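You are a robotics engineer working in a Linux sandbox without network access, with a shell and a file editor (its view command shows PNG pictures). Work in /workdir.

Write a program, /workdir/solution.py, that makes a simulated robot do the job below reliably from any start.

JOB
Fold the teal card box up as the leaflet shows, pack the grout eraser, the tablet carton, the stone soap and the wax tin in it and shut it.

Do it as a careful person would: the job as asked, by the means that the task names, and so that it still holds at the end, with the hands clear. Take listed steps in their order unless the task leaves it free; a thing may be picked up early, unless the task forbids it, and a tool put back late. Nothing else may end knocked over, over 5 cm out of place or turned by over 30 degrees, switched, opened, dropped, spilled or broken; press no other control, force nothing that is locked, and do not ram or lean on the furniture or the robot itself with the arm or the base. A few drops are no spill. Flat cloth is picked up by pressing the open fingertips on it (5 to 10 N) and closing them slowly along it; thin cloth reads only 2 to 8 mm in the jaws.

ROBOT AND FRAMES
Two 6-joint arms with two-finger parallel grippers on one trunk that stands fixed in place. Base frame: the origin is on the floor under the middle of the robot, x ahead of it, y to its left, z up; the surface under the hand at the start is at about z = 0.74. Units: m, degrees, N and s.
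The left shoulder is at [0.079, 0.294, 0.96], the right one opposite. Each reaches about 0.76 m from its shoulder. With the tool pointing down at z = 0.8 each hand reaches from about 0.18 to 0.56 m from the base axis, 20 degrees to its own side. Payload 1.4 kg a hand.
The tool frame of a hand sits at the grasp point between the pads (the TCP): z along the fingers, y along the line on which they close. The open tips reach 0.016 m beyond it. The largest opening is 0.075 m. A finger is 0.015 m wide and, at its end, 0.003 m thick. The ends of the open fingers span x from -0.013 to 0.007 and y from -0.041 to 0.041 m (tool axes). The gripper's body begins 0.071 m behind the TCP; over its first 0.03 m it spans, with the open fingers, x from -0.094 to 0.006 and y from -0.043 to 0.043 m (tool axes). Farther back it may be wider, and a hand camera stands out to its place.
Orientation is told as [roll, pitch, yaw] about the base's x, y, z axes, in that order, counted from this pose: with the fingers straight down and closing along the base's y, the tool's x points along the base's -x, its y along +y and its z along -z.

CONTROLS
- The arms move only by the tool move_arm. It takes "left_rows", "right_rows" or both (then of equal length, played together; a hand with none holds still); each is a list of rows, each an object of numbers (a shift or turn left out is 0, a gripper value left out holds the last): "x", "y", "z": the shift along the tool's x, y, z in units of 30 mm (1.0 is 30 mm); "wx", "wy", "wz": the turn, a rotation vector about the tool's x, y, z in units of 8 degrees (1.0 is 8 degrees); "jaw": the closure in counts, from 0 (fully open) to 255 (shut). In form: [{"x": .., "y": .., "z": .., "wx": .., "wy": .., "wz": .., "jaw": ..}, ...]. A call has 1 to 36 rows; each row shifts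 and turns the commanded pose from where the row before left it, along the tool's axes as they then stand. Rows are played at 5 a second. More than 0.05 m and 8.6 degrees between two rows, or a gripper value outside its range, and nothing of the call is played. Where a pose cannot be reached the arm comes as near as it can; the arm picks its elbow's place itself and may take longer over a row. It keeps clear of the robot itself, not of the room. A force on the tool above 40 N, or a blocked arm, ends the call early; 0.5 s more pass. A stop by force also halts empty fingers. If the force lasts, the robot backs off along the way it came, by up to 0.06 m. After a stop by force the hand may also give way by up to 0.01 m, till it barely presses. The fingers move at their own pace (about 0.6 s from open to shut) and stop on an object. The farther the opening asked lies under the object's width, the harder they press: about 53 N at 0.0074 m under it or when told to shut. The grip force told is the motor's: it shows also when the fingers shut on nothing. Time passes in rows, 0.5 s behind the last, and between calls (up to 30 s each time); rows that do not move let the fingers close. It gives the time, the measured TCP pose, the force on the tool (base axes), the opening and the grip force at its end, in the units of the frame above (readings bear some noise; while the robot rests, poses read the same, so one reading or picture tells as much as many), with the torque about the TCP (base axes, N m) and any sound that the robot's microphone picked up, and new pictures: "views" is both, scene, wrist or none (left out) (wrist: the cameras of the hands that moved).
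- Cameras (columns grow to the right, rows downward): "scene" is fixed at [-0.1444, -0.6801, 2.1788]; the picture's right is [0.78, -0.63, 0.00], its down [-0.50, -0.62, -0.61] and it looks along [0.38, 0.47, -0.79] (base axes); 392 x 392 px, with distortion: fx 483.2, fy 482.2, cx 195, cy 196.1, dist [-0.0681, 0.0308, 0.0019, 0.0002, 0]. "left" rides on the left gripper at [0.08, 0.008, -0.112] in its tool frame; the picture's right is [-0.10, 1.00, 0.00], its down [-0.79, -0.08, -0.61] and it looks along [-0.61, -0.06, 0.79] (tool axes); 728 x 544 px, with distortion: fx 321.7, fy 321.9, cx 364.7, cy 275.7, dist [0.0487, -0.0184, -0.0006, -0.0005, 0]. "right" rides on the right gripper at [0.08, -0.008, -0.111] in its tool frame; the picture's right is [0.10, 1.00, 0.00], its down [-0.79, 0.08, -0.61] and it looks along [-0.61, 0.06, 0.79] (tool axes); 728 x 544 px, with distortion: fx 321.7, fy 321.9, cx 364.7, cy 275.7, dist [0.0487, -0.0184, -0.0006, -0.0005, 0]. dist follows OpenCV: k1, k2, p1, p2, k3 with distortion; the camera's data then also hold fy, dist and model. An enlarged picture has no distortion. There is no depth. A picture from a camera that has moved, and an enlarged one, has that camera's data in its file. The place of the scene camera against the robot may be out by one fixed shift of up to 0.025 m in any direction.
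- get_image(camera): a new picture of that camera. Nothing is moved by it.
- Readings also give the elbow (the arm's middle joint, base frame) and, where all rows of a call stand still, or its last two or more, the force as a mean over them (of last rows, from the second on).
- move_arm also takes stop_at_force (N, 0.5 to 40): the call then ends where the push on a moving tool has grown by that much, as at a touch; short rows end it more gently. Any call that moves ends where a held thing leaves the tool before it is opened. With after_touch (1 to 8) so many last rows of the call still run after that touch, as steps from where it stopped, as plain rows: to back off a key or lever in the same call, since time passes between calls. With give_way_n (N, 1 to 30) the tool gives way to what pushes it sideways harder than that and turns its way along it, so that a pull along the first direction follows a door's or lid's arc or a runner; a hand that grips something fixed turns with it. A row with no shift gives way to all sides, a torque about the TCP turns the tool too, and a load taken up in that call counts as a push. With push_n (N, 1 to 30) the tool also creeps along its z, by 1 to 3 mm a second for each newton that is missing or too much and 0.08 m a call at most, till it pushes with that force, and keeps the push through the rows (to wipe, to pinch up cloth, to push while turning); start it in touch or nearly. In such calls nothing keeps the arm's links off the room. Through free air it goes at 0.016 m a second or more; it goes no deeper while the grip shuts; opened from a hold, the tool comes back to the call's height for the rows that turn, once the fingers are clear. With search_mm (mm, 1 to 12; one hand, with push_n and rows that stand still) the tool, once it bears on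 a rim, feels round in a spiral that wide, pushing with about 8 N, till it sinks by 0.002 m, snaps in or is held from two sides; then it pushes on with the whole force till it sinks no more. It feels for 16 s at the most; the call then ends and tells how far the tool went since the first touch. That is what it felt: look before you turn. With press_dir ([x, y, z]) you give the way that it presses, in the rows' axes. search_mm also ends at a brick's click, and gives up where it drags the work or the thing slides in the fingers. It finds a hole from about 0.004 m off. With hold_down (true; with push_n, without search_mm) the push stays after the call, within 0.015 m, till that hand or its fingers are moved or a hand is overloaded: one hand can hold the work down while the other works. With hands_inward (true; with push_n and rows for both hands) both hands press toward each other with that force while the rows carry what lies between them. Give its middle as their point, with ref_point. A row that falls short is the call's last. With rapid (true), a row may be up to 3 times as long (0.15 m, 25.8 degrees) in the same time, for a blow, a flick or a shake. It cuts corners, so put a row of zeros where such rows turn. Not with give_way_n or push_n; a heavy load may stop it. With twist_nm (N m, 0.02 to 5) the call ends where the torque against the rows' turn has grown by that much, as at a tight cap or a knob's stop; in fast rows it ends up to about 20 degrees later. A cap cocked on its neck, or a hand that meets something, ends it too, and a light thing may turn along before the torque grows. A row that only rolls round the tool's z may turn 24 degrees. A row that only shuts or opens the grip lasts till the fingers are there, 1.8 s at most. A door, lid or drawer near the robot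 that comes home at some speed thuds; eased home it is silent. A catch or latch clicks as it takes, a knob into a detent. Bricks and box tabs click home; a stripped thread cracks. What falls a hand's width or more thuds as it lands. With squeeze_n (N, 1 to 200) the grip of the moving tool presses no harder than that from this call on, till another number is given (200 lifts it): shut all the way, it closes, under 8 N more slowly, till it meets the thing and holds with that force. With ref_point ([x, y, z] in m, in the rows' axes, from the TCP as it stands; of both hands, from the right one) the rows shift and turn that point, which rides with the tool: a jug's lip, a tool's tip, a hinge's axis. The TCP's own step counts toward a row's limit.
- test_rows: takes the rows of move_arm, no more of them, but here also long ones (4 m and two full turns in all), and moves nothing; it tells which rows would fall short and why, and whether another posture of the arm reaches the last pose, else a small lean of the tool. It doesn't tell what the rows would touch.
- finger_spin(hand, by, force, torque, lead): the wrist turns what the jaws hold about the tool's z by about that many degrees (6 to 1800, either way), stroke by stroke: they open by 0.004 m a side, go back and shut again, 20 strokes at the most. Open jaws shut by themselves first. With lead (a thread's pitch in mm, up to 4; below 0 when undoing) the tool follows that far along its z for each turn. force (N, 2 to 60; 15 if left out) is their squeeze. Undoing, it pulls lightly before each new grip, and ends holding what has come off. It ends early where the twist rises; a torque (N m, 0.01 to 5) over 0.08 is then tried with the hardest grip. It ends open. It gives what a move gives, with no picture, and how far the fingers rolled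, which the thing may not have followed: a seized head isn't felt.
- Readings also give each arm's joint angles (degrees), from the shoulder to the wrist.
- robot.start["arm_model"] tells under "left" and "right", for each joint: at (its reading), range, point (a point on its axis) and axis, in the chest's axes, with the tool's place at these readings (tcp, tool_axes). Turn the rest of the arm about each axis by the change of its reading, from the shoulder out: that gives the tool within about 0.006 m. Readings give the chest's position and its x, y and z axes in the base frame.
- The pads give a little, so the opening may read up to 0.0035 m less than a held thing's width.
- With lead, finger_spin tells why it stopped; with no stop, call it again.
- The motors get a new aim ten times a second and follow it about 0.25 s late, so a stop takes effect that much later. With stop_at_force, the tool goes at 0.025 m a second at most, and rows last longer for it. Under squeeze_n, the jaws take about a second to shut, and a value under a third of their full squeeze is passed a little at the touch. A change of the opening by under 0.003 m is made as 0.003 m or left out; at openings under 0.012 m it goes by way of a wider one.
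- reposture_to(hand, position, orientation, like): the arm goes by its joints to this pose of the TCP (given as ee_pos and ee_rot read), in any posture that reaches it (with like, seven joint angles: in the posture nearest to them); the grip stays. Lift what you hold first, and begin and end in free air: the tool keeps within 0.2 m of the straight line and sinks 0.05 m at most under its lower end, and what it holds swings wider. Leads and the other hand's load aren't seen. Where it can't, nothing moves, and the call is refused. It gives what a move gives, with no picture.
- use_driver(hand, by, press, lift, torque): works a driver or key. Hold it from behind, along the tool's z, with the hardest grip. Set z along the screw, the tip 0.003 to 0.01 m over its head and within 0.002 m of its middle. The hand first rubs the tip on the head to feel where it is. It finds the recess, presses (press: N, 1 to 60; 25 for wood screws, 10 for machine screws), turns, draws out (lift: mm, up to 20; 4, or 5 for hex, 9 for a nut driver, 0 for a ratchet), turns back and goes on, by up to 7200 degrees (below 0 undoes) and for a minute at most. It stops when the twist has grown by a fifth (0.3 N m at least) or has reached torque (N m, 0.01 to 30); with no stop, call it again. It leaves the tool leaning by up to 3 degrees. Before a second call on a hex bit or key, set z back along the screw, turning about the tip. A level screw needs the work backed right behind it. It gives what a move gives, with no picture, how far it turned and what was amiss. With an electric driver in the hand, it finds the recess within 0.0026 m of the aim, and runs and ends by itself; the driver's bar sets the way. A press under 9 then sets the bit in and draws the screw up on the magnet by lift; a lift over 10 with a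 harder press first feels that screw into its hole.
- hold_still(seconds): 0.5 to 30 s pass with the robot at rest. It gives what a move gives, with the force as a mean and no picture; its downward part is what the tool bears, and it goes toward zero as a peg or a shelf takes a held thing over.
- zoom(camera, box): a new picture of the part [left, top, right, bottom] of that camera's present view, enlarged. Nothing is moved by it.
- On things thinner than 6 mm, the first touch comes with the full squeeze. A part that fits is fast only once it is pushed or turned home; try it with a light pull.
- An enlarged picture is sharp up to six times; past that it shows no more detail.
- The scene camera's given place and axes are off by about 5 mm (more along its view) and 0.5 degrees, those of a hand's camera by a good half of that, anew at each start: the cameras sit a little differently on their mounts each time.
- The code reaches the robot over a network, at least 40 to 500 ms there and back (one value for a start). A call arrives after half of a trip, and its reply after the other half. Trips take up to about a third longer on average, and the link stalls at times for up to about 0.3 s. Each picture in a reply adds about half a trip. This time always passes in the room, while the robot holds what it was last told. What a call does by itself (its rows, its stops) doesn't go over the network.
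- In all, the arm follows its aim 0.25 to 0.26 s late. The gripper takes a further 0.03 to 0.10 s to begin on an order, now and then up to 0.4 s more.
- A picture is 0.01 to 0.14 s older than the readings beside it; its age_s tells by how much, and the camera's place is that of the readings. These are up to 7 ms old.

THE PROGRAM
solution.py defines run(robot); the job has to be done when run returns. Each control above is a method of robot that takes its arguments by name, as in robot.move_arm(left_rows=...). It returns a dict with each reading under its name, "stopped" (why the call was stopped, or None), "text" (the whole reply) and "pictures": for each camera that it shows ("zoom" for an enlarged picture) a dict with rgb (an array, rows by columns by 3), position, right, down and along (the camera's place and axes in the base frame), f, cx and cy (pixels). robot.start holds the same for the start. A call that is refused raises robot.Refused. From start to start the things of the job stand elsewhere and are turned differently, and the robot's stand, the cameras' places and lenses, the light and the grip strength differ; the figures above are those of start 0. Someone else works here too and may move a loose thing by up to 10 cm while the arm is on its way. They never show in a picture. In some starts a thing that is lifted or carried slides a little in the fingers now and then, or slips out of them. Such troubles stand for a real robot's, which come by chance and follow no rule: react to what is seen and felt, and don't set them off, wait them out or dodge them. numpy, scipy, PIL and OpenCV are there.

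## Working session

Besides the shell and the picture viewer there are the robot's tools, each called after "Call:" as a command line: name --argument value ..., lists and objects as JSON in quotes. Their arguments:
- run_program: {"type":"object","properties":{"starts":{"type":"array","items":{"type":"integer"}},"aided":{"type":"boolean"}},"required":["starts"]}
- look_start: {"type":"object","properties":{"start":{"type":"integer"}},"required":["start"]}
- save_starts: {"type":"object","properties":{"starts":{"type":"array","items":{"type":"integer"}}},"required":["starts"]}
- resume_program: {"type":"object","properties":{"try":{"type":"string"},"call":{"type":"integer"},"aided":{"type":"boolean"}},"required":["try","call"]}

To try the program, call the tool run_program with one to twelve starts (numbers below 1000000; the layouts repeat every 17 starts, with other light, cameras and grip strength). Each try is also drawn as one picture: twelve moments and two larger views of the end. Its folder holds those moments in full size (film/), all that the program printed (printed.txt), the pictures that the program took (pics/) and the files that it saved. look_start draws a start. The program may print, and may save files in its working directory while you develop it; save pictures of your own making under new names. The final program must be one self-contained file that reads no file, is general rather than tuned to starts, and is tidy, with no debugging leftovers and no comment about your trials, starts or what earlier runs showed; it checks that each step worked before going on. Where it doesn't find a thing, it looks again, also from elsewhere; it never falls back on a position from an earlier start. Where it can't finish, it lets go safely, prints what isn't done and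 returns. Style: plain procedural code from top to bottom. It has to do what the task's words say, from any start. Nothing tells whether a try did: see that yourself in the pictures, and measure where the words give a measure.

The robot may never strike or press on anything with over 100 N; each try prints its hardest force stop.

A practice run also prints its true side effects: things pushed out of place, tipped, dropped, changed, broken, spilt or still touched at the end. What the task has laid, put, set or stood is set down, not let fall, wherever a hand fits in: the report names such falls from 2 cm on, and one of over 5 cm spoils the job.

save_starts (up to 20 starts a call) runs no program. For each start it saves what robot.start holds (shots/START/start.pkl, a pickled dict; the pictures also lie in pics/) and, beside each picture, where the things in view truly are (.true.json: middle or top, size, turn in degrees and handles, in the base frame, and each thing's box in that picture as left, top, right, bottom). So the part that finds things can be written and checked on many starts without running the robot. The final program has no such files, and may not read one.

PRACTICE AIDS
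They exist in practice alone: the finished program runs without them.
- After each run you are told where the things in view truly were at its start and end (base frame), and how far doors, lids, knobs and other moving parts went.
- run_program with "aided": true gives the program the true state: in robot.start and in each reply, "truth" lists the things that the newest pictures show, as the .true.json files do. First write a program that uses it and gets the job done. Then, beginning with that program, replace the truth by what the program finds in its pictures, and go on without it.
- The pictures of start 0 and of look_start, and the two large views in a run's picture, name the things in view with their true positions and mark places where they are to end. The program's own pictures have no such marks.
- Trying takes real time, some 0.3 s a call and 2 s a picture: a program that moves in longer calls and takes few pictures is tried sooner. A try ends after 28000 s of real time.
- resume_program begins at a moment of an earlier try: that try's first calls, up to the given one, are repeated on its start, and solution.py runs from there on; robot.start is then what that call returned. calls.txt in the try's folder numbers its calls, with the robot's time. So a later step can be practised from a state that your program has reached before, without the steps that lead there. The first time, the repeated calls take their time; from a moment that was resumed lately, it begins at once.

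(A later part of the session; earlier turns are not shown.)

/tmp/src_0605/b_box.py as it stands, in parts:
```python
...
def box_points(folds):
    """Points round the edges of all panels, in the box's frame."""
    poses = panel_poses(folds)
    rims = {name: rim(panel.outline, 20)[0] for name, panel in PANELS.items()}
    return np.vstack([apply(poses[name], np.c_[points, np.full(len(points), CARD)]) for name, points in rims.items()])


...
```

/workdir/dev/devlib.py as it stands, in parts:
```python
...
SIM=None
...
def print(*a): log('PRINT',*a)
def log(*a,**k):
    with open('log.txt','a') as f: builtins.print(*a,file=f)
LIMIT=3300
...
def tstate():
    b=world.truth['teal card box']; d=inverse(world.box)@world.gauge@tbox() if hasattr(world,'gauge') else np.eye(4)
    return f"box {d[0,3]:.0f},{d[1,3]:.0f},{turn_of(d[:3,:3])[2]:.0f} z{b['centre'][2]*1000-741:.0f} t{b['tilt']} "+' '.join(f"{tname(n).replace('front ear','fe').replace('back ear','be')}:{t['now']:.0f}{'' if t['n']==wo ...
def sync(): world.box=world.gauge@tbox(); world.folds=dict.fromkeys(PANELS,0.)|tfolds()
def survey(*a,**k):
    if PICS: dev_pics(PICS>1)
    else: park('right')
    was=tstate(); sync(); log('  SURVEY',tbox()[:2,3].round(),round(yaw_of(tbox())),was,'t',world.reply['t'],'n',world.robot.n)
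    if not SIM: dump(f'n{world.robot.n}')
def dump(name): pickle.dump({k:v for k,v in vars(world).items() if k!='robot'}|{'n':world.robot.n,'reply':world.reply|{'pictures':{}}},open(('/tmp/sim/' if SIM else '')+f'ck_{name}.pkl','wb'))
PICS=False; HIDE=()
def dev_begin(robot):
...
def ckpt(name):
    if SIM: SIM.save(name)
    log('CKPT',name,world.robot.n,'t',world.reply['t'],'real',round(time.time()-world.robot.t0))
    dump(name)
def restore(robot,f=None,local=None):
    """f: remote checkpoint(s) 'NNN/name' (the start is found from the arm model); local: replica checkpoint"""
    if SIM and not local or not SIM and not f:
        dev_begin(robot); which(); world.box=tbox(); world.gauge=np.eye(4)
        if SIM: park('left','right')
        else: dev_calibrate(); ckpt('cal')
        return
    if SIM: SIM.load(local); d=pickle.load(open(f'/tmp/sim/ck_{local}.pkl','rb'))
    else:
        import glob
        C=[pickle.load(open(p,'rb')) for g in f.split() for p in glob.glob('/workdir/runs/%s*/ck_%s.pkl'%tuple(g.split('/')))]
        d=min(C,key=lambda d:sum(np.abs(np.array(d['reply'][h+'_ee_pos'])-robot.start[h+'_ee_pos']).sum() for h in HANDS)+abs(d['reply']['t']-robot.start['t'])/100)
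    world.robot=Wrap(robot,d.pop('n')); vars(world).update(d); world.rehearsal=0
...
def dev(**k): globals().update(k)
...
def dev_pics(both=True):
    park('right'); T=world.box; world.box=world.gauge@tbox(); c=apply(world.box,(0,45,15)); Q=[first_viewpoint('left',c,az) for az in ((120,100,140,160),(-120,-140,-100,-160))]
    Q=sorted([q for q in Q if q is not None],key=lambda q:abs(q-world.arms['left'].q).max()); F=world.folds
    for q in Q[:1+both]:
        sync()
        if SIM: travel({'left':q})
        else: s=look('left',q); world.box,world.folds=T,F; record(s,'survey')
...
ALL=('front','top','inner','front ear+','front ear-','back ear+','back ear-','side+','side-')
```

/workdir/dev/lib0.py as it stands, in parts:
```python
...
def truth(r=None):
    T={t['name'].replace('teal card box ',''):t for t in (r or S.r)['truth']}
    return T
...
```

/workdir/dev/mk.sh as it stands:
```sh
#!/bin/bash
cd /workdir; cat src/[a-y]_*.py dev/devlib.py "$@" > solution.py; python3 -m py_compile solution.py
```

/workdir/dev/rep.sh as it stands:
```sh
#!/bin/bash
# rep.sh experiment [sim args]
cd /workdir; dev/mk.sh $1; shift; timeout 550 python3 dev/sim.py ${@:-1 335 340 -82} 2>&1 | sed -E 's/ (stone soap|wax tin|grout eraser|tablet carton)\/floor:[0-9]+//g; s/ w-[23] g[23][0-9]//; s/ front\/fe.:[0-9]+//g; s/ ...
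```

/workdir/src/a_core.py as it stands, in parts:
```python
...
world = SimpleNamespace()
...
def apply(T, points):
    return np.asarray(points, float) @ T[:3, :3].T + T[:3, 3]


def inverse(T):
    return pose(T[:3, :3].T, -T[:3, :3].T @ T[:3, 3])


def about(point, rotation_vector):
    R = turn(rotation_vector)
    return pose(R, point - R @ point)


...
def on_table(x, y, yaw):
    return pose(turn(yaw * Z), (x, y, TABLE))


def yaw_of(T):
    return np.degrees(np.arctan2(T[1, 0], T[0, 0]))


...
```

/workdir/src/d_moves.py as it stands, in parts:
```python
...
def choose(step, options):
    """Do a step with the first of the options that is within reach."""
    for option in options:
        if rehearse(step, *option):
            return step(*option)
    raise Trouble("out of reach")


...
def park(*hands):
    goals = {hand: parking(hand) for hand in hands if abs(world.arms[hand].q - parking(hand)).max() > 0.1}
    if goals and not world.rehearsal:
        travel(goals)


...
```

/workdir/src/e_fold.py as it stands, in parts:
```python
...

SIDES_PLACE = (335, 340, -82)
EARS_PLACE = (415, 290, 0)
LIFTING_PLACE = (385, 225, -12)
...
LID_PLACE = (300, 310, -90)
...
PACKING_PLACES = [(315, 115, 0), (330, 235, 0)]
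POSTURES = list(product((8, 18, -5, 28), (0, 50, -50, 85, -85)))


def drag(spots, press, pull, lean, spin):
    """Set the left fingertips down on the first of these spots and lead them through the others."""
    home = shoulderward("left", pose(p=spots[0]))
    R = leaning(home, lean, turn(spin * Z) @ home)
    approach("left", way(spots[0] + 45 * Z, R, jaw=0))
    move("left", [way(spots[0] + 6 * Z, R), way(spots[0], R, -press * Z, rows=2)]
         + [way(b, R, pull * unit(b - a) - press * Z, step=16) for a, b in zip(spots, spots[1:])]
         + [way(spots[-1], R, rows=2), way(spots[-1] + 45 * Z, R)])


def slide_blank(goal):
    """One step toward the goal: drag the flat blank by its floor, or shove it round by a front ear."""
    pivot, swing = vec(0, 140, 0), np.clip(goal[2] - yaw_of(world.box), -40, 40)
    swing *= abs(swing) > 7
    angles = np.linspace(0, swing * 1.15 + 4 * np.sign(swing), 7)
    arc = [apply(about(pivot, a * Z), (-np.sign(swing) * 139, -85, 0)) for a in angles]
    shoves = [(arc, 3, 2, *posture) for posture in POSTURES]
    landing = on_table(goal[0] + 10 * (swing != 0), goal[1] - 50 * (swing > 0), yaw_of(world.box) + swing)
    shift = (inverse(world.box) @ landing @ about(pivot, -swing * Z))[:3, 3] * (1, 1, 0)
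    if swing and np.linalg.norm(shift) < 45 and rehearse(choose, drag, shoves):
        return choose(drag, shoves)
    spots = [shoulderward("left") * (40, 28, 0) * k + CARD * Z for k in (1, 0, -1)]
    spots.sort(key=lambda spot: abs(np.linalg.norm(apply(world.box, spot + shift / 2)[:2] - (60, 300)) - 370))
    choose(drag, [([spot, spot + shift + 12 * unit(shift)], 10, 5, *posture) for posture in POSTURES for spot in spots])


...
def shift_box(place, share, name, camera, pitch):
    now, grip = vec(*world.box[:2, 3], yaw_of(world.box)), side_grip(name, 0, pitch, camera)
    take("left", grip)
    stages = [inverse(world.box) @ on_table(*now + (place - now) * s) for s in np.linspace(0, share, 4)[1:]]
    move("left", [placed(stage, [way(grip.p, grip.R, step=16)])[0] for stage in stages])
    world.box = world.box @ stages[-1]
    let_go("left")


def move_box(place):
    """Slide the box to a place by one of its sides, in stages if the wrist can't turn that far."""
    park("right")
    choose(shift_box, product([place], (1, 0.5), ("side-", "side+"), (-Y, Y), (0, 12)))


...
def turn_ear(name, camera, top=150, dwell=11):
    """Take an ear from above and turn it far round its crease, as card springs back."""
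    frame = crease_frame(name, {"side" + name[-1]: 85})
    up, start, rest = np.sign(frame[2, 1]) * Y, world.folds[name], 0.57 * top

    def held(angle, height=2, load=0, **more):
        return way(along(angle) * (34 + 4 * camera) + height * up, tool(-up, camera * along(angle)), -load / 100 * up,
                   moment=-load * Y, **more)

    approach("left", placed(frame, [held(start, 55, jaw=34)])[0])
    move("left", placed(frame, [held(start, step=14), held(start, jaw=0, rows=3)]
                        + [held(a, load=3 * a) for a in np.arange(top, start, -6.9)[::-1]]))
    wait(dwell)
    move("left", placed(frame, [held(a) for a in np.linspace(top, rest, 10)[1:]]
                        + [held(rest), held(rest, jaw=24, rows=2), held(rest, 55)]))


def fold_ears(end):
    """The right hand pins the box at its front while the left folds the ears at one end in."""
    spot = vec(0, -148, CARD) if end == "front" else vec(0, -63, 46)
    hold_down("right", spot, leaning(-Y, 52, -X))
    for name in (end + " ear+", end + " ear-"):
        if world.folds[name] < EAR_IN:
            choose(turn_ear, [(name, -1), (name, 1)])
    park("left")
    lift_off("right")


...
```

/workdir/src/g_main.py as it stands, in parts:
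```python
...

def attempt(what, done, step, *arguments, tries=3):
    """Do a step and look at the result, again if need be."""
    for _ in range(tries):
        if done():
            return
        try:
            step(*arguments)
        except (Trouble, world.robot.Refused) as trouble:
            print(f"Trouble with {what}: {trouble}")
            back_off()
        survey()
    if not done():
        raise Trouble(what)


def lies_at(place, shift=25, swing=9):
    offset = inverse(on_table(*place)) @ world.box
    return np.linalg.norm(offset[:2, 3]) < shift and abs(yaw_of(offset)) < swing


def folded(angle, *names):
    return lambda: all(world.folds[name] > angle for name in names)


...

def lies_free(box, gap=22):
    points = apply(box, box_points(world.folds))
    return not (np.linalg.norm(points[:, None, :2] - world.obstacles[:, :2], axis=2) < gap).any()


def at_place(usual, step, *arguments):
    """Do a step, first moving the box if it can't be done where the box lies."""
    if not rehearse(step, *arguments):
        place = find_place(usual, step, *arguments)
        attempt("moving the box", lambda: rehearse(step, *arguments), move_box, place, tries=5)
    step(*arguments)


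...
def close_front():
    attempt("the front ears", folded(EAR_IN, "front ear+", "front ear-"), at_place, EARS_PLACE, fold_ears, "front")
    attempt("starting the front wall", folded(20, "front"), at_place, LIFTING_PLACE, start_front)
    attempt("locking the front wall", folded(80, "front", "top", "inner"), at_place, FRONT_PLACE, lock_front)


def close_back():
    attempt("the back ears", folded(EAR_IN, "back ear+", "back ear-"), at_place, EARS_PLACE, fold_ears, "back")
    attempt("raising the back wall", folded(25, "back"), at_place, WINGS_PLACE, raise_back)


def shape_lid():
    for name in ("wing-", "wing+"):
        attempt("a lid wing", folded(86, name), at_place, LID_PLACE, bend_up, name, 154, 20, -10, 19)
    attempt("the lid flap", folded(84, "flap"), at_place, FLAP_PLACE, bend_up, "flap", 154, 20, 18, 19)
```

```bash
cd /workdir; python3 - <<'EOF'
def sub(f,a,b,c=1):
    s=open(f).read(); assert s.count(a)>=1,(f,a); open(f,'w').write(s.replace(a,b) if c==0 else s.replace(a,b,c))
def cut(f,a,b,new):
    s=open(f).read(); i=s.index(a); j=s.index(b,i) if b else len(s); open(f,'w').write(s[:i]+new+s[j:])
E='src/e_fold.py'; G='src/g_main.py'; D='src/d_moves.py'
cut(E,"SIDES_PLACE","POSTURES",'''SIDES_PLACE = (365, 315, -86)
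EARS_PLACE = (400, 250, -10)
FRONT_PLACE = (365, 140, -9)
BACK_PLACE = (350, 150, -82)
WINGS_PLACE = (305, 300, -90)
FLAP_PLACE = (345, 140, -12)
PACKING_PLACE = (315, 115, 0)
''')
cut(G,"def lies_free","def at_place","")
sub(E,"def drag(",'''def lies_free(box, gap=22):
    """Whether the box, lying so, keeps clear of the other things on the table."""
    gaps = apply(box, box_points(world.folds))[:, None] - world.obstacles
    return not ((np.hypot(gaps[..., 0], gaps[..., 1]) < gap) & (gaps[..., 2] < 10)).any()


def drag(''')
cut(E,"    landing = on_table","    if swing and np",'''    for aside in (0, 35, 70, 105):
        landing = on_table(goal[0] + 10 * (swing != 0), goal[1] - 40 * (swing > 0) + aside, yaw_of(world.box) + swing)
        stages = [landing @ about(pivot, -swing * share * Z) for share in (0, 0.5, 1)]
        if all(lies_free(stage) for stage in stages):
            break
    shift = (inverse(world.box) @ stages[-1])[:3, 3] * (1, 1, 0)
''')
sub(E,"    if swing and np.linalg.norm(shift) < 45 and rehearse","    if swing and np.linalg.norm(shift) < 45 - aside / 4 and rehearse")
sub(E,'''    park("right")
    choose(shift_box, product([place], (1, 0.5), ("side-", "side+"), (-Y, Y), (0, 12)))
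''','''    standing = [name for name in ("side-", "side+") if world.folds[name] > 60]
    park("right")
    if not standing:
        return slide_blank(place)
    choose(shift_box, product([place], (1, 0.6, 0.35), standing, (-Y, Y), (0, 12, 24)))
''')
sub(E,'''    stages = [inverse(world.box) @ on_table(*now + (place - now) * s) for s in np.linspace(0, share, 4)[1:]]
''','''    stages = [inverse(world.box) @ on_table(*now + (place - now) * s) for s in np.linspace(0, share, 4)[1:]]
''')
cut(G,"def lies_at","def folded","")
sub(G,"move_box, place, tries=5)","move_box, place, tries=14)")
sub(G,"at_place, LIFTING_PLACE","at_place, EARS_PLACE")
sub(G,'at_place, EARS_PLACE, fold_ears, "back"','at_place, FRONT_PLACE, fold_ears, "back"')
sub(G,"at_place, WINGS_PLACE, raise_back","at_place, BACK_PLACE, raise_back")
sub(G,"at_place, LID_PLACE, bend_up","at_place, WINGS_PLACE, bend_up")
L='dev/devlib.py'
sub(L,"def sync(): world.box","""def dev_obstacles():
    t=world.truth.get('grey goods tray')
    if t: world.obstacles=apply(world.gauge@on_table(t['centre'][0]*1000,t['centre'][1]*1000,t['yaw']),[(x,y,23 if max(abs(x)-70,abs(y)-95)<0 else 12) for x in np.linspace(-85,85,9) for y in np.linspace(-110,110,11)])
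def sync(): dev_obstacles(); world.box""")
sub(L,"        return\n    if SIM: SIM.load","        sync(); return\n    if SIM: SIM.load")
EOF
cat > dev/n3.py <<'EOF'
def run(robot):
    restore(robot,'035_start10/n77'); sync(); dev(PICS=0,QUIET=0,HIDE=ALL)
    for f in (close_front,close_back):
        try: f()
        except Trouble as t: log('FAILED',t); return
        ckpt(f.__name__)
EOF
W=190 dev/rep.sh dev/n3.py 1 424 293 0 side+=80 side-=80
```

```text
3 hold_down r [0 -148 3] e[-3 -2 1] r[0 1 0] F[-4 -6 21] w-2 g40 | box -0,0,0 side-:80 side+:80 | r.f+/inner:21
5 turn_ear l [70 -30 28] e[-13 13 6] r[3 3 1] F[0 3 5] w3 g53 | box 1,5,0 side-:80 fe+:145 | r.f+/inner:52 l.f-/fe+:124 l.f+/fe+:141 r.f-/inner:8 floor/fe+:7 hh31
7 turn_ear l [56 -66 83] e[1 -1 3] r[0 0 0] F[-1 0 -2] w24 g0 | box 26,9,-12 side-:80 fe+:82 side+:80 | l.f+/fe+:85 l.f-/fe+:70 r.f+/inner:61
9 turn_ear l [-74 -37 28] e[1 2 -5] r[0 0 3] F[3 -1 -4] | box 25,9,-12 side-:77 fe+:82 side+:80 | r.f+/inner:24 l.f+/fe-:69 l.f-/fe-:67 hh32
11 turn_ear l [-64 -66 82] e[1 0 1] r[0 0 0] F[0 0 -3] w24 g0 | box 24,9,-12 side-:80 fe+:82 side+:80 | l.f+/fe-:1 r.f+/inner:23
13 lift_off r [0 -148 90] e[1 3 7] r[1 0 0] F[-1 0 -1] | box 24,9,-12 side-:80 fe+:82 side+:80 | r.f+/inner:23
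  SURVEY [448. 302.] -12 box 24,9,-12 side-:80 fe+:82 side+:80 t 64.1 n 14
16 hold_down r [0 -148 3] e[-2 -3 1] r[0 1 0] F[-3 -7 22] w-2 g40 | box -0,0,0 side-:80 fe+:82 side+:80 | r.f+/inner:21
18 turn_ear l [-74 -37 28] e[-1 4 1] r[1 0 0] F[1 0 2] w2 g53 | box -6,3,2 fe-:148 fe+:82 side+:80 | r.f+/inner:34 l.f-/fe-:76 l.f+/fe-:74 hh34
20 turn_ear l [-64 -66 82] e[1 2 1] r[1 0 0] F[0 0 -3] w24 g0 | box -14,33,30 fe-:78 side-:80 fe+:82 side+:80 | l.f+/fe-:390 l.f-/fe-:100 r.f+/inner:48 r.f-/inner:6 table/r.f+:18 l.f+/side-:
22 lift_off r [0 -148 90] e[0 2 6] r[1 0 0] F[0 -1 -1] | box -14,33,30 fe-:78 side-:80 fe+:82 side+:80 | table/r.f+:17
  SURVEY [440. 338.] 19 box -14,33,30 fe-:78 side-:80 fe+:82 side+:80 t 100.3 n 23
25 take l [-89 0 15] e[0 0 0] r[0 0 0] F[0 0 4] w3 g53 | box -0,-0,-0 fe-:78 side-:80 fe+:82 side+:80 | l.f+/side-:28 l.f-/side-:28
26 shift_box l [-144 -27 15] e[0 0 0] r[0 0 0] F[3 -1 -7] w3 g53 | box -66,-70,-28 fe-:78 side-:80 fe+:82 side+:80 | l.f+/side-:31 l.f-/side-:30
27 let_go l [-100 0 79] e[1 0 1] r[0 0 0] F[1 -1 -5] w36 g0 | box -0,1,0 fe-:78 side-:80 fe+:82 side+:80 | l.f+/side-:29 l.f-/side-:30
  SURVEY [400. 251.] -10 box -0,1,0 fe-:78 side-:80 fe+:82 side+:80 t 108.9 n 27
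29 take l [-89 15 15] e[0 -1 0] r[0 0 0] F[0 1 4] w3 g53 | box 0,-0,-0 fe-:78 side-:80 fe+:82 side+:80 | l.f+/side-:26 l.f-/side-:26 l.f+/be-:10 l.f-/be-:10
30 carry l [-89 20 34] e[0 2 -1] r[1 0 0] F[-2 0 4] w3 g53 | box -0,5,0 z21 t10 back:3 fe-:78 side-:80 lid:6 fe+:82 side+:80 | l.f+/side-:28 l.f+/be-:8 l.f-/side-:28 l.f-/be-:9
32 start_front r [10 -138 18] e[-1 1 1] r[0 0 0] F[-2 -4 4] | box -0,5,0 z21 t10 back:3 fe-:78 side-:80 lid:6 fe+:82 side+:80 | l.f+/side-:25 l.f+/be-:9 l.f-/side-:26 l.f-/be-:9
33 carry l [-89 15 15] e[-3 4 0] r[0 1 1] F[1 4 8] w3 g53 | box -3,5,1 z1 t1 front:12 inner:6 fe-:78 side-:82 fe+:82 side+:80 top:7 | l.f+/side-:30 l.f+/be-:8 l.f-/side-:31 l.f-/be-:8 back/b
34 start_front r [10 -78 76] e[-1 4 2] r[1 -1 0] F[-2 -7 2] | box -2,6,1 z1 t1 front:70 inner:13 side-:81 fe+:85 side+:79 top:16 | l.f+/side-:27 l.f+/be-:11 l.f-/side-:32 l.f-/be-:10 r.f+/in
36 start_front r [10 -185 120] e[1 1 4] r[0 0 0] F[0 -1 -1] | box -3,6,1 front:37 fe-:78 side-:81 fe+:82 side+:80 top:3 | l.f+/side-:29 l.f+/be-:11 l.f-/side-:30 l.f-/be-:9 r.f-/inner:4 r.f+
38 carry l [-89 15 15] e[-1 3 -1] r[1 1 1] F[1 1 -3] w3 g53 | box -1,4,1 front:37 fe-:78 side-:80 fe+:82 side+:80 top:3 | l.f+/side-:24 l.f+/be-:11 l.f-/side-:26 l.f-/be-:11
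39 let_go l [-100 32 77] e[0 2 0] r[1 0 0] F[0 -1 -4] w36 g0 | box -1,4,1 front:37 fe-:78 side-:80 fe+:82 side+:80 top:3 | l.f+/side-:24 l.f+/be-:9 l.f-/side-:25 l.f-/be-:9
  SURVEY [400. 255.] -9 box -1,4,1 front:37 fe-:78 side-:80 fe+:82 side+:80 top:3 t 131.2 n 39
41 take l [-89 0 15] e[0 0 0] r[0 0 0] F[0 1 5] w3 g53 | box -0,-0,-0 front:37 fe-:78 side-:80 fe+:82 side+:80 top:3 | l.f+/side-:27 l.f-/side-:27
42 shift_box l [-105 -119 15] e[-1 0 0] r[0 0 0] F[-4 2 7] w3 g53 | box -17,-119,-0 front:37 fe-:78 side-:80 fe+:82 side+:80 top:3 | l.f+/side-:29 l.f-/side-:30
43 let_go l [-100 0 79] e[1 0 1] r[0 0 0] F[1 0 -4] w36 g0 | box -1,-1,-0 front:37 fe-:78 side-:80 fe+:82 side+:80 top:3 | l.f+/side-:28 l.f-/side-:28
  SURVEY [364. 140.] -9 box -1,-1,-0 front:37 fe-:78 side-:80 fe+:82 side+:80 top:3 t 139.4 n 43
45 hold_down l [0 28 3] e[-2 3 1] r[0 0 0] F[0 1 18] w-2 g40 | box 0,-0,-0 front:37 fe-:78 side-:80 fe+:82 side+:80 top:3 | l.f-/floor:16
47 lock_front r [10 -75 88] e[2 1 -2] r[0 -1 0] F[-1 -6 2] | box 0,-0,-0 front:71 inner:14 fe-:84 side-:77 fe+:85 side+:79 top:20 | l.f-/floor:16 r.f+/inner:2 r.f-/inner:3
48 lock_front r [10 -27 48] e[1 -4 -4] r[-1 0 0] F[-1 -3 9] w50 g1 | box 0,-0,-0 front:82 inner:56 side-:84 side+:84 top:54 | l.f-/floor:16 r.f-/inner:2 r.f+/inner:7
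   TEXT click
49 lock_front r [10 -63 17] e[2 0 5] r[0 -1 0] F[1 2 3] w9 g53 | box 1,-0,0  | l.f-/floor:20 r.f+/inner:57 r.f-/front:60
50 let_go r [10 -63 82] e[3 0 4] r[0 -1 0] F[0 -1 -1] w36 g0 | box 1,-1,0  | l.f-/floor:36 r.f+/inner:58 r.f-/front:60
52 lift_off l [0 28 90] e[2 0 3] r[0 -1 0] F[-1 0 -2] | box 1,-1,0  | l.f-/floor:17
  SURVEY [365. 139.] -9 box 1,-1,0  t 159.5 n 52
CKPT close_front 52 t 159.5 real 23
55 hold_down r [0 -63 46] e[-3 -1 3] r[0 1 1] F[0 -2 21] w-2 g40 | box 0,0,0  | r.f+/top:25
57 turn_ear l [70 30 28] e[3 19 5] r[4 -1 1] F[1 2 6] w1 g53 | box 25,-22,22 z20 t12 back:3 lid:4 be+:129 wing+:6 | r.f+/top:24 l.f+/be+:109 l.f-/be+:87 r.f-/top:3 table/r.f+:21 r.f+/front:1
59 turn_ear l [56 66 83] e[2 1 3] r[0 -1 0] F[-1 0 -2] w24 g0 | box 67,-30,59 be+:59 | table/r.f+:25 l.f+/be+:104 l.f-/be+:253 r.f+/front:19 back/be-:33 l.f-/side+:155 r.body/front:33 back/b
61 turn_ear l [-74 37 28] e[-3 -1 -5] r[0 1 -3] F[3 0 -5] | box 67,-30,59 be+:59 | table/r.f+:14
63 turn_ear l [-64 66 82] e[1 0 1] r[0 0 0] F[0 0 -4] w24 g0 | box 67,-30,59 be+:59 | table/r.f+:13
65 lift_off r [0 -63 90] e[0 3 5] r[1 -1 0] F[0 0 -1] | box 79,-7,62 be+:59 | table/r.f+:12 r.f+/side-:2 r.f-/side-:4
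  SURVEY [442. 119.] 53 box 79,-7,62 be+:59 t 222.3 n 66
68 take l [-87 0 15] e[0 2 -2] r[0 0 0] F[0 -1 2] w3 g53 | box -0,-0,-0 be+:59 | l.f-/side-:27 l.f+/side-:30
69 shift_box l [-71 151 15] e[0 2 -1] r[0 0 0] F[0 -2 -5] w3 g53 | box -31,75,-62 z1 t0 be+:59 | l.f+/side-:30 l.f-/side-:31
70 let_go l [-88 0 80] e[1 -1 1] r[0 0 0] F[0 0 -3] w36 g0 | box -1,-1,0 be+:59 | l.f+/side-:30 l.f-/side-:29
  SURVEY [363. 140.] -9 box -1,-1,0 be+:59 t 231.9 n 70
73 hold_down r [0 -63 46] e[-3 -1 3] r[0 1 1] F[0 -2 21] w-2 g40 | box 0,0,0 be+:59 | r.f+/top:25
75 turn_ear l [70 30 28] e[5 22 4] r[4 -1 1] F[1 3 6] w1 g53 | box 28,-25,23 z26 t15 back:3 lid:6 be+:129 wing+:7 | r.f+/top:39 l.f+/be+:93 l.f-/be+:110 r.f-/top:2 r.f+/front:29 table/r.f+:3
77 turn_ear l [56 66 83] e[2 0 3] r[0 -1 0] F[-1 0 -2] w24 g0 | box 63,-28,56 be+:62 | table/r.f+:24 l.f+/be+:100 l.f-/be+:301 r.f+/front:32 l.f-/side+:196 back/be-:46 r.body/front:32 back/b
79 turn_ear l [-74 37 28] e[-3 -1 -5] r[0 1 -3] F[3 0 -5] | box 63,-28,56 be+:62 | table/r.f+:14
81 turn_ear l [-64 66 82] e[1 1 1] r[0 0 0] F[0 0 -4] w24 g0 | box 63,-28,56 be+:62 | table/r.f+:13
83 lift_off r [0 -63 90] e[1 3 5] r[1 -1 0] F[0 0 -1] | box 72,-9,59 be+:62 | table/r.f+:12 r.f+/side-:3
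  SURVEY [433. 119.] 51 box 72,-9,59 be+:62 t 293.7 n 84
86 take l [-87 0 15] e[-1 2 -2] r[0 0 0] F[0 -1 2] w3 g53 | box -1,-0,-0 be+:62 | l.f+/side-:30 l.f-/side-:27
87 shift_box l [-71 141 15] e[0 2 -1] r[0 0 0] F[0 -2 -5] w3 g53 | box -28,67,-59 z1 t0 be+:62 | l.f+/side-:31 l.f-/side-:32
88 let_go l [-88 0 80] e[1 0 1] r[0 0 0] F[0 0 -3] w36 g0 | box -1,-0,0 be+:62 | l.f+/side-:30 l.f-/side-:29
  SURVEY [364. 140.] -9 box -1,-0,0 be+:62 t 303.3 n 88
91 hold_down r [0 -63 46] e[-3 -1 3] r[0 1 1] F[0 -2 21] w-2 g40 | box 0,0,0 be+:62 | r.f+/top:23
93 turn_ear l [70 30 28] e[4 22 5] r[5 -1 1] F[1 2 7] w1 g53 | box 25,-26,23 z27 t15 back:3 lid:6 be+:127 wing+:7 | r.f+/top:49 l.f+/be+:101 l.f-/be+:111 r.f-/top:3 r.f+/front:29 r.f-/front:
95 turn_ear l [56 66 83] e[2 0 3] r[0 -1 0] F[-1 0 -2] w24 g0 | box 63,-27,56 be+:62 | table/r.f+:23 l.f+/be+:98 l.f-/side+:151 l.f-/be+:238 back/be-:35 r.f+/front:22 r.body/front:31 back/be
97 turn_ear l [-74 37 28] e[-3 -1 -5] r[0 1 -3] F[3 0 -5] | box 63,-27,56 be+:62 | table/r.f+:14
99 turn_ear l [-64 66 82] e[1 1 1] r[0 0 0] F[0 0 -4] w24 g0 | box 63,-27,56 be+:62 | table/r.f+:13
101 lift_off r [0 -63 90] e[1 3 5] r[1 -1 0] F[0 0 -1] | box 74,-8,60 be+:62 | table/r.f+:12 r.f+/side-:3 r.f-/side-:4
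  SURVEY [435. 121.] 51 box 74,-8,60 be+:62 t 365.1 n 102
FAILED the back ears
 sim 365 s real 49 s
```

```bash
cd /workdir; python3 -c "import mujoco; print(mujoco.__version__, [x for x in dir(mujoco.mjtEnableBit) if 'mj' in x], [x for x in dir(mujoco.mjtDisableBit) if 'CCD' in x])"; cat > dev/n4.py <<'EOF'
def run(robot):
    restore(robot,'035_start10/n77',local='close_front'); sync(); dev(PICS=0,QUIET=0,HIDE=ALL,SPLIT=4,VIEW=dict(eye=(.3,.8,1.2),at=(40,20,30),span=300))
    fold_ears('back')
EOF
W=200 dev/rep.sh dev/n4.py 1 | head -12
```

```text
3.10.0 ['mjENBL_DIAGEXACT', 'mjENBL_ENERGY', 'mjENBL_FWDINV', 'mjENBL_INVDISCRETE', 'mjENBL_OVERRIDE', 'mjENBL_SLEEP', 'mjNENABLE'] ['mjDSBL_MULTICCD', 'mjDSBL_NATIVECCD']
55 hold_down r [0 -63 46] e[-3 -1 3] r[0 1 1] F[0 -2 21] w-2 g40 | box 0,0,0  | r.f+/top:25
57 turn_ear l [81 100 27] e[8 -2 -1] r[0 -2 -1] F[-2 0 2] w3 g53 | box 6,5,-3 be+:14 | r.f+/top:24 l.f+/be+:68 l.f-/be+:64
58 turn_ear l [65 93 29] e[10 0 -3] r[1 -2 -1] F[0 -1 2] w3 g53 | box 8,5,-2 be+:41 | l.f+/be+:67 l.f-/be+:63 r.f+/top:22
59 turn_ear l [54 78 30] e[-3 17 2] r[3 1 1] F[-1 3 5] w2 g53 | box 22,-7,20 z2 t1 be+:48 | l.f+/be+:86 l.f-/be+:90 r.f+/top:22 r.f+/front:45 r.f-/front:3 table/r.f-:8 table/r.f+:40 back/be-:6 back/be
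60 turn_ear l [51 60 30] e[3 13 6] r[1 0 1] F[0 3 7] w2 g53 | box 16,-11,17 be+:78 | table/r.f+:30 l.f+/be+:88 l.f-/be+:86 r.f+/front:24 r.f-/front:30
61 turn_ear l [57 43 30] e[5 16 10] r[2 -1 1] F[2 3 7] w3 g53 | box 15,-14,16 be+:107 | table/r.f+:20 l.f+/be+:79 l.f-/be+:89 r.f-/front:24
62 turn_ear l [70 30 28] e[0 24 13] r[4 0 1] F[1 4 9] w3 g53 | box 17,-15,18 z3 t2 be+:133 | table/r.f+:17 l.f+/be+:75 l.f-/be+:85 r.f-/front:15 r.f+/front:7
64 turn_ear l [56 44 30] e[16 14 13] r[2 -3 -1] F[1 3 7] w2 g53 | box 13,-27,19 z15 t10 back:2 be+:102 wing+:2 | table/r.f+:26 l.f+/be+:77 l.f-/be+:130 r.f+/front:30 l.f-/side+:70
65 turn_ear l [51 62 30] e[14 0 13] r[0 -3 0] F[1 1 7] w3 g53 | box 8,-29,19 z16 t11 back:2 be+:74 wing+:2 | table/r.f+:14 l.f+/be+:64 l.f-/side+:85 l.f-/be+:139 r.f+/front:16 back/be-:1
66 turn_ear l [56 66 83] e[1 -3 2] r[-1 0 0] F[-1 0 -2] w24 g0 | box 3,-25,17 z7 t5 back:2 lid:2 be+:77 | table/r.f+:14 l.f+/be+:65 l.f-/side+:47 l.f-/be+:90 r.f+/front:5
68 turn_ear l [-83 93 27] e[0 -1 0] r[0 0 0] F[-3 1 6] | box 3,-25,17 z7 t5 back:2 lid:2 be+:77 | table/r.f+:11
69 turn_ear l [-70 86 28] e[-1 0 -1] r[0 0 -1] F[-3 1 5] | box 3,-25,17 z7 t5 back:2 lid:2 be+:77 | table/r.f+:11
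```

```bash
cd /workdir; sed -i 's/else vec(0, -63, 46)/else vec(0, -54, 42)/; s/frame = crease_frame(name, {"side" + name\[-1\]: 85})/frame = crease_frame(name, {"side" + name[-1]: (world.folds["side" + name[-1]] + 90) \/ 2})/' src/e_fold.py; W=200 dev/rep.sh dev/n4.py 1 | head -22
```

```text
55 hold_down r [0 -54 42] e[-2 1 3] r[0 0 0] F[0 -1 20] | box 0,0,0  | r.f-/top:18
57 turn_ear l [79 100 27] e[2 -2 3] r[0 0 0] F[-2 0 4] w0 g53 | box 3,-5,0 be+:13 | r.f-/top:28 l.f+/be+:112 l.f-/be+:144
58 turn_ear l [63 93 27] e[-2 -6 10] r[0 1 -1] F[-3 -2 8] w2 g53 | box 3,-14,1 be+:38 | l.f+/be+:93 l.f-/be+:117 r.f-/top:41
59 turn_ear l [52 78 27] e[-5 -9 10] r[-1 1 -1] F[-3 -3 9] w2 g53 | box 3,-14,1 be+:65 | l.f+/be+:56 l.f-/be+:62 r.f-/top:26
60 turn_ear l [49 60 27] e[-7 -13 9] r[-2 1 -1] F[-3 -4 9] w3 g53 | box 3,-14,1  | l.f+/be+:52 l.f-/be+:58 r.f-/top:15
61 turn_ear l [55 43 27] e[-7 -17 8] r[-3 1 -1] F[1 -5 6] w2 g53 | box 3,-14,1 be+:121 | l.f+/be+:52 l.f-/be+:58 r.f-/top:15
62 turn_ear l [68 30 27] e[-5 -19 8] r[-4 1 -1] F[0 -5 5] w2 g53 | box 3,-14,1 be+:147 | l.f+/be+:62 l.f-/be+:59 r.f-/top:16 hh33
64 turn_ear l [54 44 27] e[-8 -4 7] r[-2 2 -1] F[-3 1 6] w2 g53 | box 19,-30,19 be+:101 | l.f+/be+:80 l.f-/be+:87 r.f-/top:55 hh36
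65 turn_ear l [49 62 27] e[-7 -6 8] r[0 1 0] F[-3 -1 6] w3 g53 | box 21,-32,21 be+:72 | l.f+/be+:80 l.f-/be+:87 r.f-/top:50
66 turn_ear l [49 66 80] e[1 -4 2] r[-1 0 0] F[-1 0 -2] w24 g0 | box 21,-32,21 be+:82 | l.f+/be+:56 l.f-/be+:61 r.f-/top:17
68 turn_ear l [-81 93 27] e[0 -1 0] r[0 0 0] F[-3 1 5] | box 21,-32,21 z1 t1 be+:82 | r.f-/top:15
69 turn_ear l [-68 86 27] e[-1 -1 -1] r[0 0 -1] F[-2 1 4] | box 21,-32,21 z1 t1 be+:82 | r.f-/top:15
70 turn_ear l [-59 75 27] e[-2 -1 -2] r[0 0 -1] F[-2 0 4] | box 21,-32,21 z1 t1 be+:82 | r.f-/top:15
71 turn_ear l [-57 61 27] e[-2 0 -3] r[0 0 -2] F[-2 0 4] | box 21,-32,21 z1 t1 be+:82 | r.f-/top:15
72 turn_ear l [-61 47 27] e[-2 0 -5] r[0 1 -2] F[2 0 -4] | box 21,-32,21 z1 t1 be+:82 | r.f-/top:15 hh54
73 turn_ear l [-72 37 27] e[-3 0 -5] r[0 1 -3] F[2 0 -4] | box 21,-32,21 z1 t1 be+:82 | r.f-/top:15 hh44
75 turn_ear l [-61 48 27] e[0 -1 0] r[0 0 0] F[-2 0 4] | box 21,-33,21 z3 t2 back:-3 be+:82 | r.f-/top:15 hh43
76 turn_ear l [-57 62 27] e[0 -1 0] r[0 0 0] F[0 0 1] | box 21,-33,21 z3 t2 back:-3 lid:-2 be+:82 | r.f-/top:15 hh57
77 turn_ear l [-57 66 80] e[1 -1 1] r[0 0 0] F[-1 0 -3] w24 g0 | box 21,-33,21 z3 t3 back:-3 lid:-2 be+:82 | r.f-/top:15
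79 lift_off r [0 -54 90] e[0 3 5] r[1 -1 0] F[-1 0 -1] | box 20,-36,21 be+:82 | r.f-/top:15
 sim 229 s real 10 s
```

```bash
cd /workdir; cat > dev/n3.py <<'EOF'
def run(robot):
    restore(robot,'035_start10/n77'); sync(); dev(PICS=2,QUIET=0,HIDE=ALL,LIMIT=1200)
    for f in (close_front,close_back):
        try: f()
        except Trouble as t: log('FAILED',t); return
        ckpt(f.__name__)
EOF
sed -i 's/def attempt(what, done, step, \*arguments, tries=3)/def attempt(what, done, step, *arguments, tries=2)/' src/g_main.py; W=150 dev/rep.sh dev/n3.py 1 424 293 0 side+=80 side-=80 | grep -E "SURVEY|FAIL|PRINT|sim|Error|File"; dev/mk.sh dev/n3.py
```

```text
  SURVEY [436. 310.] -13 box -0,-0,-0 side-:80 fe+:81 side+:80 t 68.1 n 16
  SURVEY [447. 340.] 3 box 0,-0,-0 fe-:79 side-:80 fe+:81 side+:80 t 110.4 n 28
  SURVEY [399. 250.] -10 box 0,-0,-0 fe-:79 side-:80 fe+:81 side+:80 t 122.6 n 34
  SURVEY [399. 254.] -9 box 0,-0,0 front:37 fe-:79 side-:80 fe+:81 side+:80 top:2 t 150.3 n 48
  SURVEY [364. 140.] -9 box 0,-0,0 front:37 fe-:79 side-:80 fe+:81 side+:80 top:2 t 164.1 n 54
  SURVEY [365. 139.] -9 box 0,-0,0  t 188.4 n 65
  SURVEY [403.  84.] 32 box 0,-0,0 be+:70 t 256.4 n 81
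  SURVEY [364. 140.] -9 box 0,-0,0 be+:70 t 269.4 n 87
  SURVEY [405.  84.] 34 box 0,-0,0 be+:69 t 335.8 n 103
FAILED the back ears
 sim 336 s real 39 s
```

```bash
cd /workdir; python3 - <<'EOF'
s=open('dev/devlib.py').read()
s=s.replace("""    if PICS: dev_pics(PICS>1)
    else: park('right')
    was=tstate(); sync()""","""    was=tstate()
    if PICS: dev_pics(PICS>1)
    else: park('right')
    sync()""")
open('dev/devlib.py','w').write(s)
EOF
dev/mk.sh dev/n3.py
```

```text
(no output)
```

Call:
resume_program --try "035_start10" --call 77 --aided true

```text
start 10: the program ran to its end; ended at 336 s after 76 calls; force stops 0; side effects: none; picture: runs/038_start10/film.png
truly, at the start (base frame, m): teal card box middle [0.511, 0.164, 0.741], turned -72.0 degrees; grout eraser middle [0.542, -0.214, 0.753], turned 136.0 degrees; teal card box inside top [0.512, 0.164, 0.743], turned -72.0 degrees; tablet carton middle [0.519, -0.093, 0.753], turned 136.0 degrees; stone soap middle [0.47, -0.145, 0.753], turned 136.0 degrees; wax tin middle [0.591, -0.162, 0.753], turned 46.0 degrees; teal card box inner wall middle [0.377, 0.119, 0.741], turned to 0.0 degrees (shut 90.0, open 0.0); teal card box wall top middle [0.402, 0.127, 0.741], turned to -0.0 degrees (shut 90.0, open 0.0); teal card box front wall middle [0.426, 0.135, 0.741], turned to -0.0 degrees (shut 90.0, open 0.0); teal card box right front ear middle [0.458, 0.031, 0.741], turned to -0.0 degrees (shut 90.0, open 0.0); teal card box left front ear middle [0.389, 0.238, 0.741], turned to -0.0 degrees (shut 90.0, open 0.0); teal card box right side middle [0.545, 0.06, 0.741], turned to 0.0 degrees (shut 90.0, open 0.0); teal card box left side middle [0.476, 0.267, 0.741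], turned to 0.0 degrees (shut 90.0, open 0.0); teal card box back wall middle [0.596, 0.192, 0.741], turned to -0.0 degrees (shut 90.0, open 0.0); teal card box right back ear middle [0.629, 0.088, 0.741], turned to 0.0 degrees (shut 90.0, open 0.0); teal card box left back ear middle [0.56, 0.295, 0.741], turned to 0.0 degrees (shut 90.0, open 0.0)
truly, at the end (base frame, m): teal card box middle [0.38, 0.142, 0.741], turned -10.0 degrees; grout eraser middle [0.542, -0.214, 0.753], turned 136.0 degrees; teal card box inside top [0.38, 0.144, 0.743], turned -10.0 degrees; tablet carton middle [0.519, -0.093, 0.753], turned 136.0 degrees; stone soap middle [0.47, -0.145, 0.753], turned 136.0 degrees; wax tin middle [0.591, -0.162, 0.753], turned 46.0 degrees; teal card box left front ear middle [0.308, 0.091, 0.769], turned to 91.4 degrees (shut 90.0, open 0.0); teal card box inner wall middle [0.358, 0.015, 0.776], turned to 7.0 degrees (shut 90.0, open 0.0); teal card box left side middle [0.291, 0.157, 0.764], turned to 80.0 degrees (shut 90.0, open 0.0); teal card box right front ear middle [0.43, 0.066, 0.768], turned to 82.3 degrees (shut 90.0, open 0.0); teal card box front wall middle [0.365, 0.055, 0.748], turned to 16.4 degrees (shut 90.0, open 0.0); teal card box wall top middle [0.361, 0.031, 0.757], turned to 28.0 degrees (shut 90.0, open 0.0); teal card box right side middle [0.469, 0.127, 0.764], turned to 80.5 degrees (shut 90.0, open 0.0); teal card box left back ear middle [0.306, 0.245, 0.764], turned to -0.3 degrees (shut 90.0, open 0.0); teal card box back wall middle [0.395, 0.23, 0.742], turned to 0.0 degrees (shut 90.0, open 0.0); teal card box right back ear middle [0.484, 0.214, 0.764], turned to -0.7 degrees (shut 90.0, open 0.0)
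truly, parts that move: teal card box inner wall turns from 90 (shut) to 0 (open) degrees: 0 at the start, 0 to 15 on the way, 7 at the end; teal card box wall top turns from 90 (shut) to 0 (open) degrees: -0 at the start, -0.2 to 66.5 on the way, 28 at the end; teal card box front wall turns from 90 (shut) to 0 (open) degrees: -0 at the start, -0.6 to 93.9 on the way, 16.4 at the end; teal card box right front ear turns from 90 (shut) to 0 (open) degrees: -0 at the start, -0.8 to 151 on the way, 82.3 at the end; teal card box left front ear turns from 90 (shut) to 0 (open) degrees: -0 at the start, -0.1 to 153.4 on the way, 91.4 at the end; teal card box right side turns from 90 (shut) to 0 (open) degrees: 0 at the start, 0 to 84.2 on the way, 80.5 at the end; teal card box left side turns from 90 (shut) to 0 (open) degrees: 0 at the start, 0 to 86 on the way, 80 at the end; teal card box back wall turns from 90 (shut) to 0 (open) degrees: -0 at the start, -0.4 to 2.7 on the way, 0 at the end
```

```bash
cd /workdir; cat runs/038_start10/log.txt | sed 's/ z[01] t0//' | cut -c1-170
```

```text
80 hold_down r [0 -148 3] e[-8 -1 -1] r[0 1 1] F[-4 -5 20] w0 g34 | box -1,-0,0 side-:79 side+:80 | 
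82 turn_ear l [70 -30 29] e[-1 3 -3] r[0 1 -2] F[0 3 3] w2 g50 | box -1,-0,0 side-:79 fe+:151 side+:84 | 
84 turn_ear l [56 -66 83] e[0 0 1] r[0 0 0] F[4 0 -1] w24 g0 | box -0,-0,0 side-:79 side+:80 | 
86 turn_ear l [-74 -37 28] e[1 3 -2] r[1 0 3] F[-1 2 4] w2 g50 | box -1,-0,0 z2 t1 fe-:153 side-:84 side+:80 | 
88 turn_ear l [-64 -66 82] e[1 1 0] r[1 0 0] F[0 1 -1] w24 g0 | box -1,-0,0 side-:80 side+:80 | 
90 lift_off r [0 -148 90] e[-2 1 1] r[1 0 0] F[-1 -1 -2] w0 g34 | box -0,-0,0 side-:80 side+:80 | 
  SURVEY [424. 293.] 0 box -0,-0,0 side-:80 side+:80 t 232.6 n 95
97 take l [-89 0 15] e[-2 0 -2] r[0 0 0] F[0 0 2] w2 g50 | box -5,1,1 side-:80 side+:80 | 
98 shift_box l [-98 -27 15] e[-3 1 -1] r[0 0 1] F[2 0 0] w2 g50 | box -15,-40,-9 side-:80 side+:80 | 
99 let_go l [-100 0 79] e[0 -1 2] r[0 0 0] F[1 0 -1] w36 g0 | box -5,3,1 side-:80 side+:80 | 
  SURVEY [409. 253.] -10 box -5,3,1 side-:80 side+:80 t 244.9 n 103
105 take l [-89 15 15] e[-2 -2 -1] r[0 0 0] F[0 1 3] w2 g50 | box -4,0,1 side-:80 side+:80 | 
106 carry l [-89 20 34] e[0 1 -2] r[1 0 0] F[-1 -1 1] w2 g50 | box -2,5,0 z20 t10 back:3 side-:80 side+:80 | 
108 start_front r [10 -138 18] e[2 -3 0] r[0 0 0] F[-2 -2 0] w0 g34 | box -1,5,0 z20 t10 back:3 side-:80 side+:80 | 
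109 carry l [-89 15 15] e[-4 7 -3] r[1 0 1] F[-1 6 12] w2 g50 | box -6,10,2 z9 t6 front:6 inner:2 side+:80 top:3 | 
110 start_front r [10 -78 76] e[2 7 10] r[2 -1 0] F[-3 -6 0] w0 g34 | box -5,11,2 front:74 inner:7 side-:80 side+:80 top:8 | 
112 start_front r [10 -185 120] e[0 -1 2] r[0 0 0] F[0 -1 -2] w0 g34 | box -5,10,2 front:38 side-:80 side+:80 | 
114 carry l [-89 15 15] e[-2 2 -1] r[1 0 1] F[1 2 -1] w2 g50 | box -4,6,2 front:38 side-:80 side+:80 | 
115 let_go l [-100 32 77] e[0 3 1] r[1 0 0] F[0 0 -2] w36 g0 | box -4,6,2 front:38 side-:80 side+:80? | 
  SURVEY [406. 260.] -8 box -4,6,2 front:38 side-:80 side+:80? t 273.1 n 119
121 take l [-89 0 15] e[-1 0 -2] r[0 0 0] F[0 1 2] w2 g50 | box -4,1,1 front:38 side-:80 side+:80 | 
122 shift_box l [-101 -120 15] e[3 2 -2] r[0 0 0] F[-1 3 5] w2 g50 | box -10,-118,-1 front:38 side-:80 side+:80 | 
123 let_go l [-100 0 79] e[3 1 1] r[0 0 0] F[0 0 -1] w36 g0 | box 2,5,1 front:38 side-:80 side+:80 | 
  SURVEY [380. 144.] -9 box 2,5,1 front:38 side-:80 side+:80 t 287.7 n 127
129 hold_down l [0 28 3] e[-2 3 -1] r[1 1 0] F[-1 1 14] w0 g37 | box -1,-0,-0 front:38 side-:80 side+:80 | 
131 lock_front r [10 -75 88] e[1 6 2] r[1 0 0] F[0 -3 0] w0 g34 | box -1,-0,-0 inner:3 side-:80 side+:80 top:4 | 
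132 lock_front r [10 -27 48] e[1 1 11] r[1 0 0] F[-1 -3 10] w50 g1 | box -1,-0,-0 inner:15 fe-:116 side-:80 fe+:116 side+:80 top:59 | 
133 lock_front r [10 -63 17] e[4 13 36] r[4 0 0] F[2 3 15] w0 g39 | box -0,1,1 inner:14 fe-:116 side-:83 fe+:117 side+:83 top:66 | 
134 let_go r [10 -63 82] e[4 -2 11] r[1 -1 0] F[-5 -6 0] w36 g1 | box -0,1,1 front:56 inner:10 side-:80 side+:80 top:34 | 
136 lift_off l [0 28 90] e[2 0 4] r[-1 0 1] F[0 0 -1] w0 g37 | box -1,-0,1 front:51 inner:10 side-:80 side+:80 top:34 | 
  SURVEY [379. 144.] -8 box -1,-0,1 front:51 inner:10 side-:80 side+:80 top:34 t 311.7 n 140
142 hold_down l [0 28 3] e[-4 2 -1] r[1 0 0] F[0 1 15] w0 g38 | box -0,0,0 front:51 inner:10 side-:80 side+:80 top:34 | 
144 lock_front r [10 -75 88] e[0 14 10] r[3 -1 1] F[-3 -1 -1] w0 g38 | box -0,0,0 front:51 inner:10 side-:80 side+:80 top:34 | 
145 lock_front r [10 -27 48] e[-3 -15 -25] r[-4 0 -1] F[-2 -4 2] w50 g0 | box -0,0,0 front:5 inner:7 side-:80 side+:80 top:28 | 
146 lock_front r [10 -63 17] e[-5 -10 -9] r[-2 1 0] F[-2 -4 1] w1 g50 | box 1,-2,-2 front:5 inner:7 side-:80 fe+:82 side+:81 top:28 | 
147 let_go r [10 -63 82] e[1 -2 -2] r[0 0 0] F[-1 -2 -1] w36 g0 | box 1,-2,-2 front:16 inner:7 side-:80 fe+:82 side+:80 top:28 | 
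149 lift_off l [0 28 90] e[0 -1 -1] r[-1 0 0] F[-1 0 -1] w0 g38 | box 1,-2,-2 front:16 inner:7? side-:80 fe+:82 side+:80 top:28 | 
  SURVEY [380. 142.] -10 box 1,-2,-2 front:16 inner:7? side-:80 fe+:82 side+:80 top:28 t 336.2 n 153
FAILED locking the front wall
```

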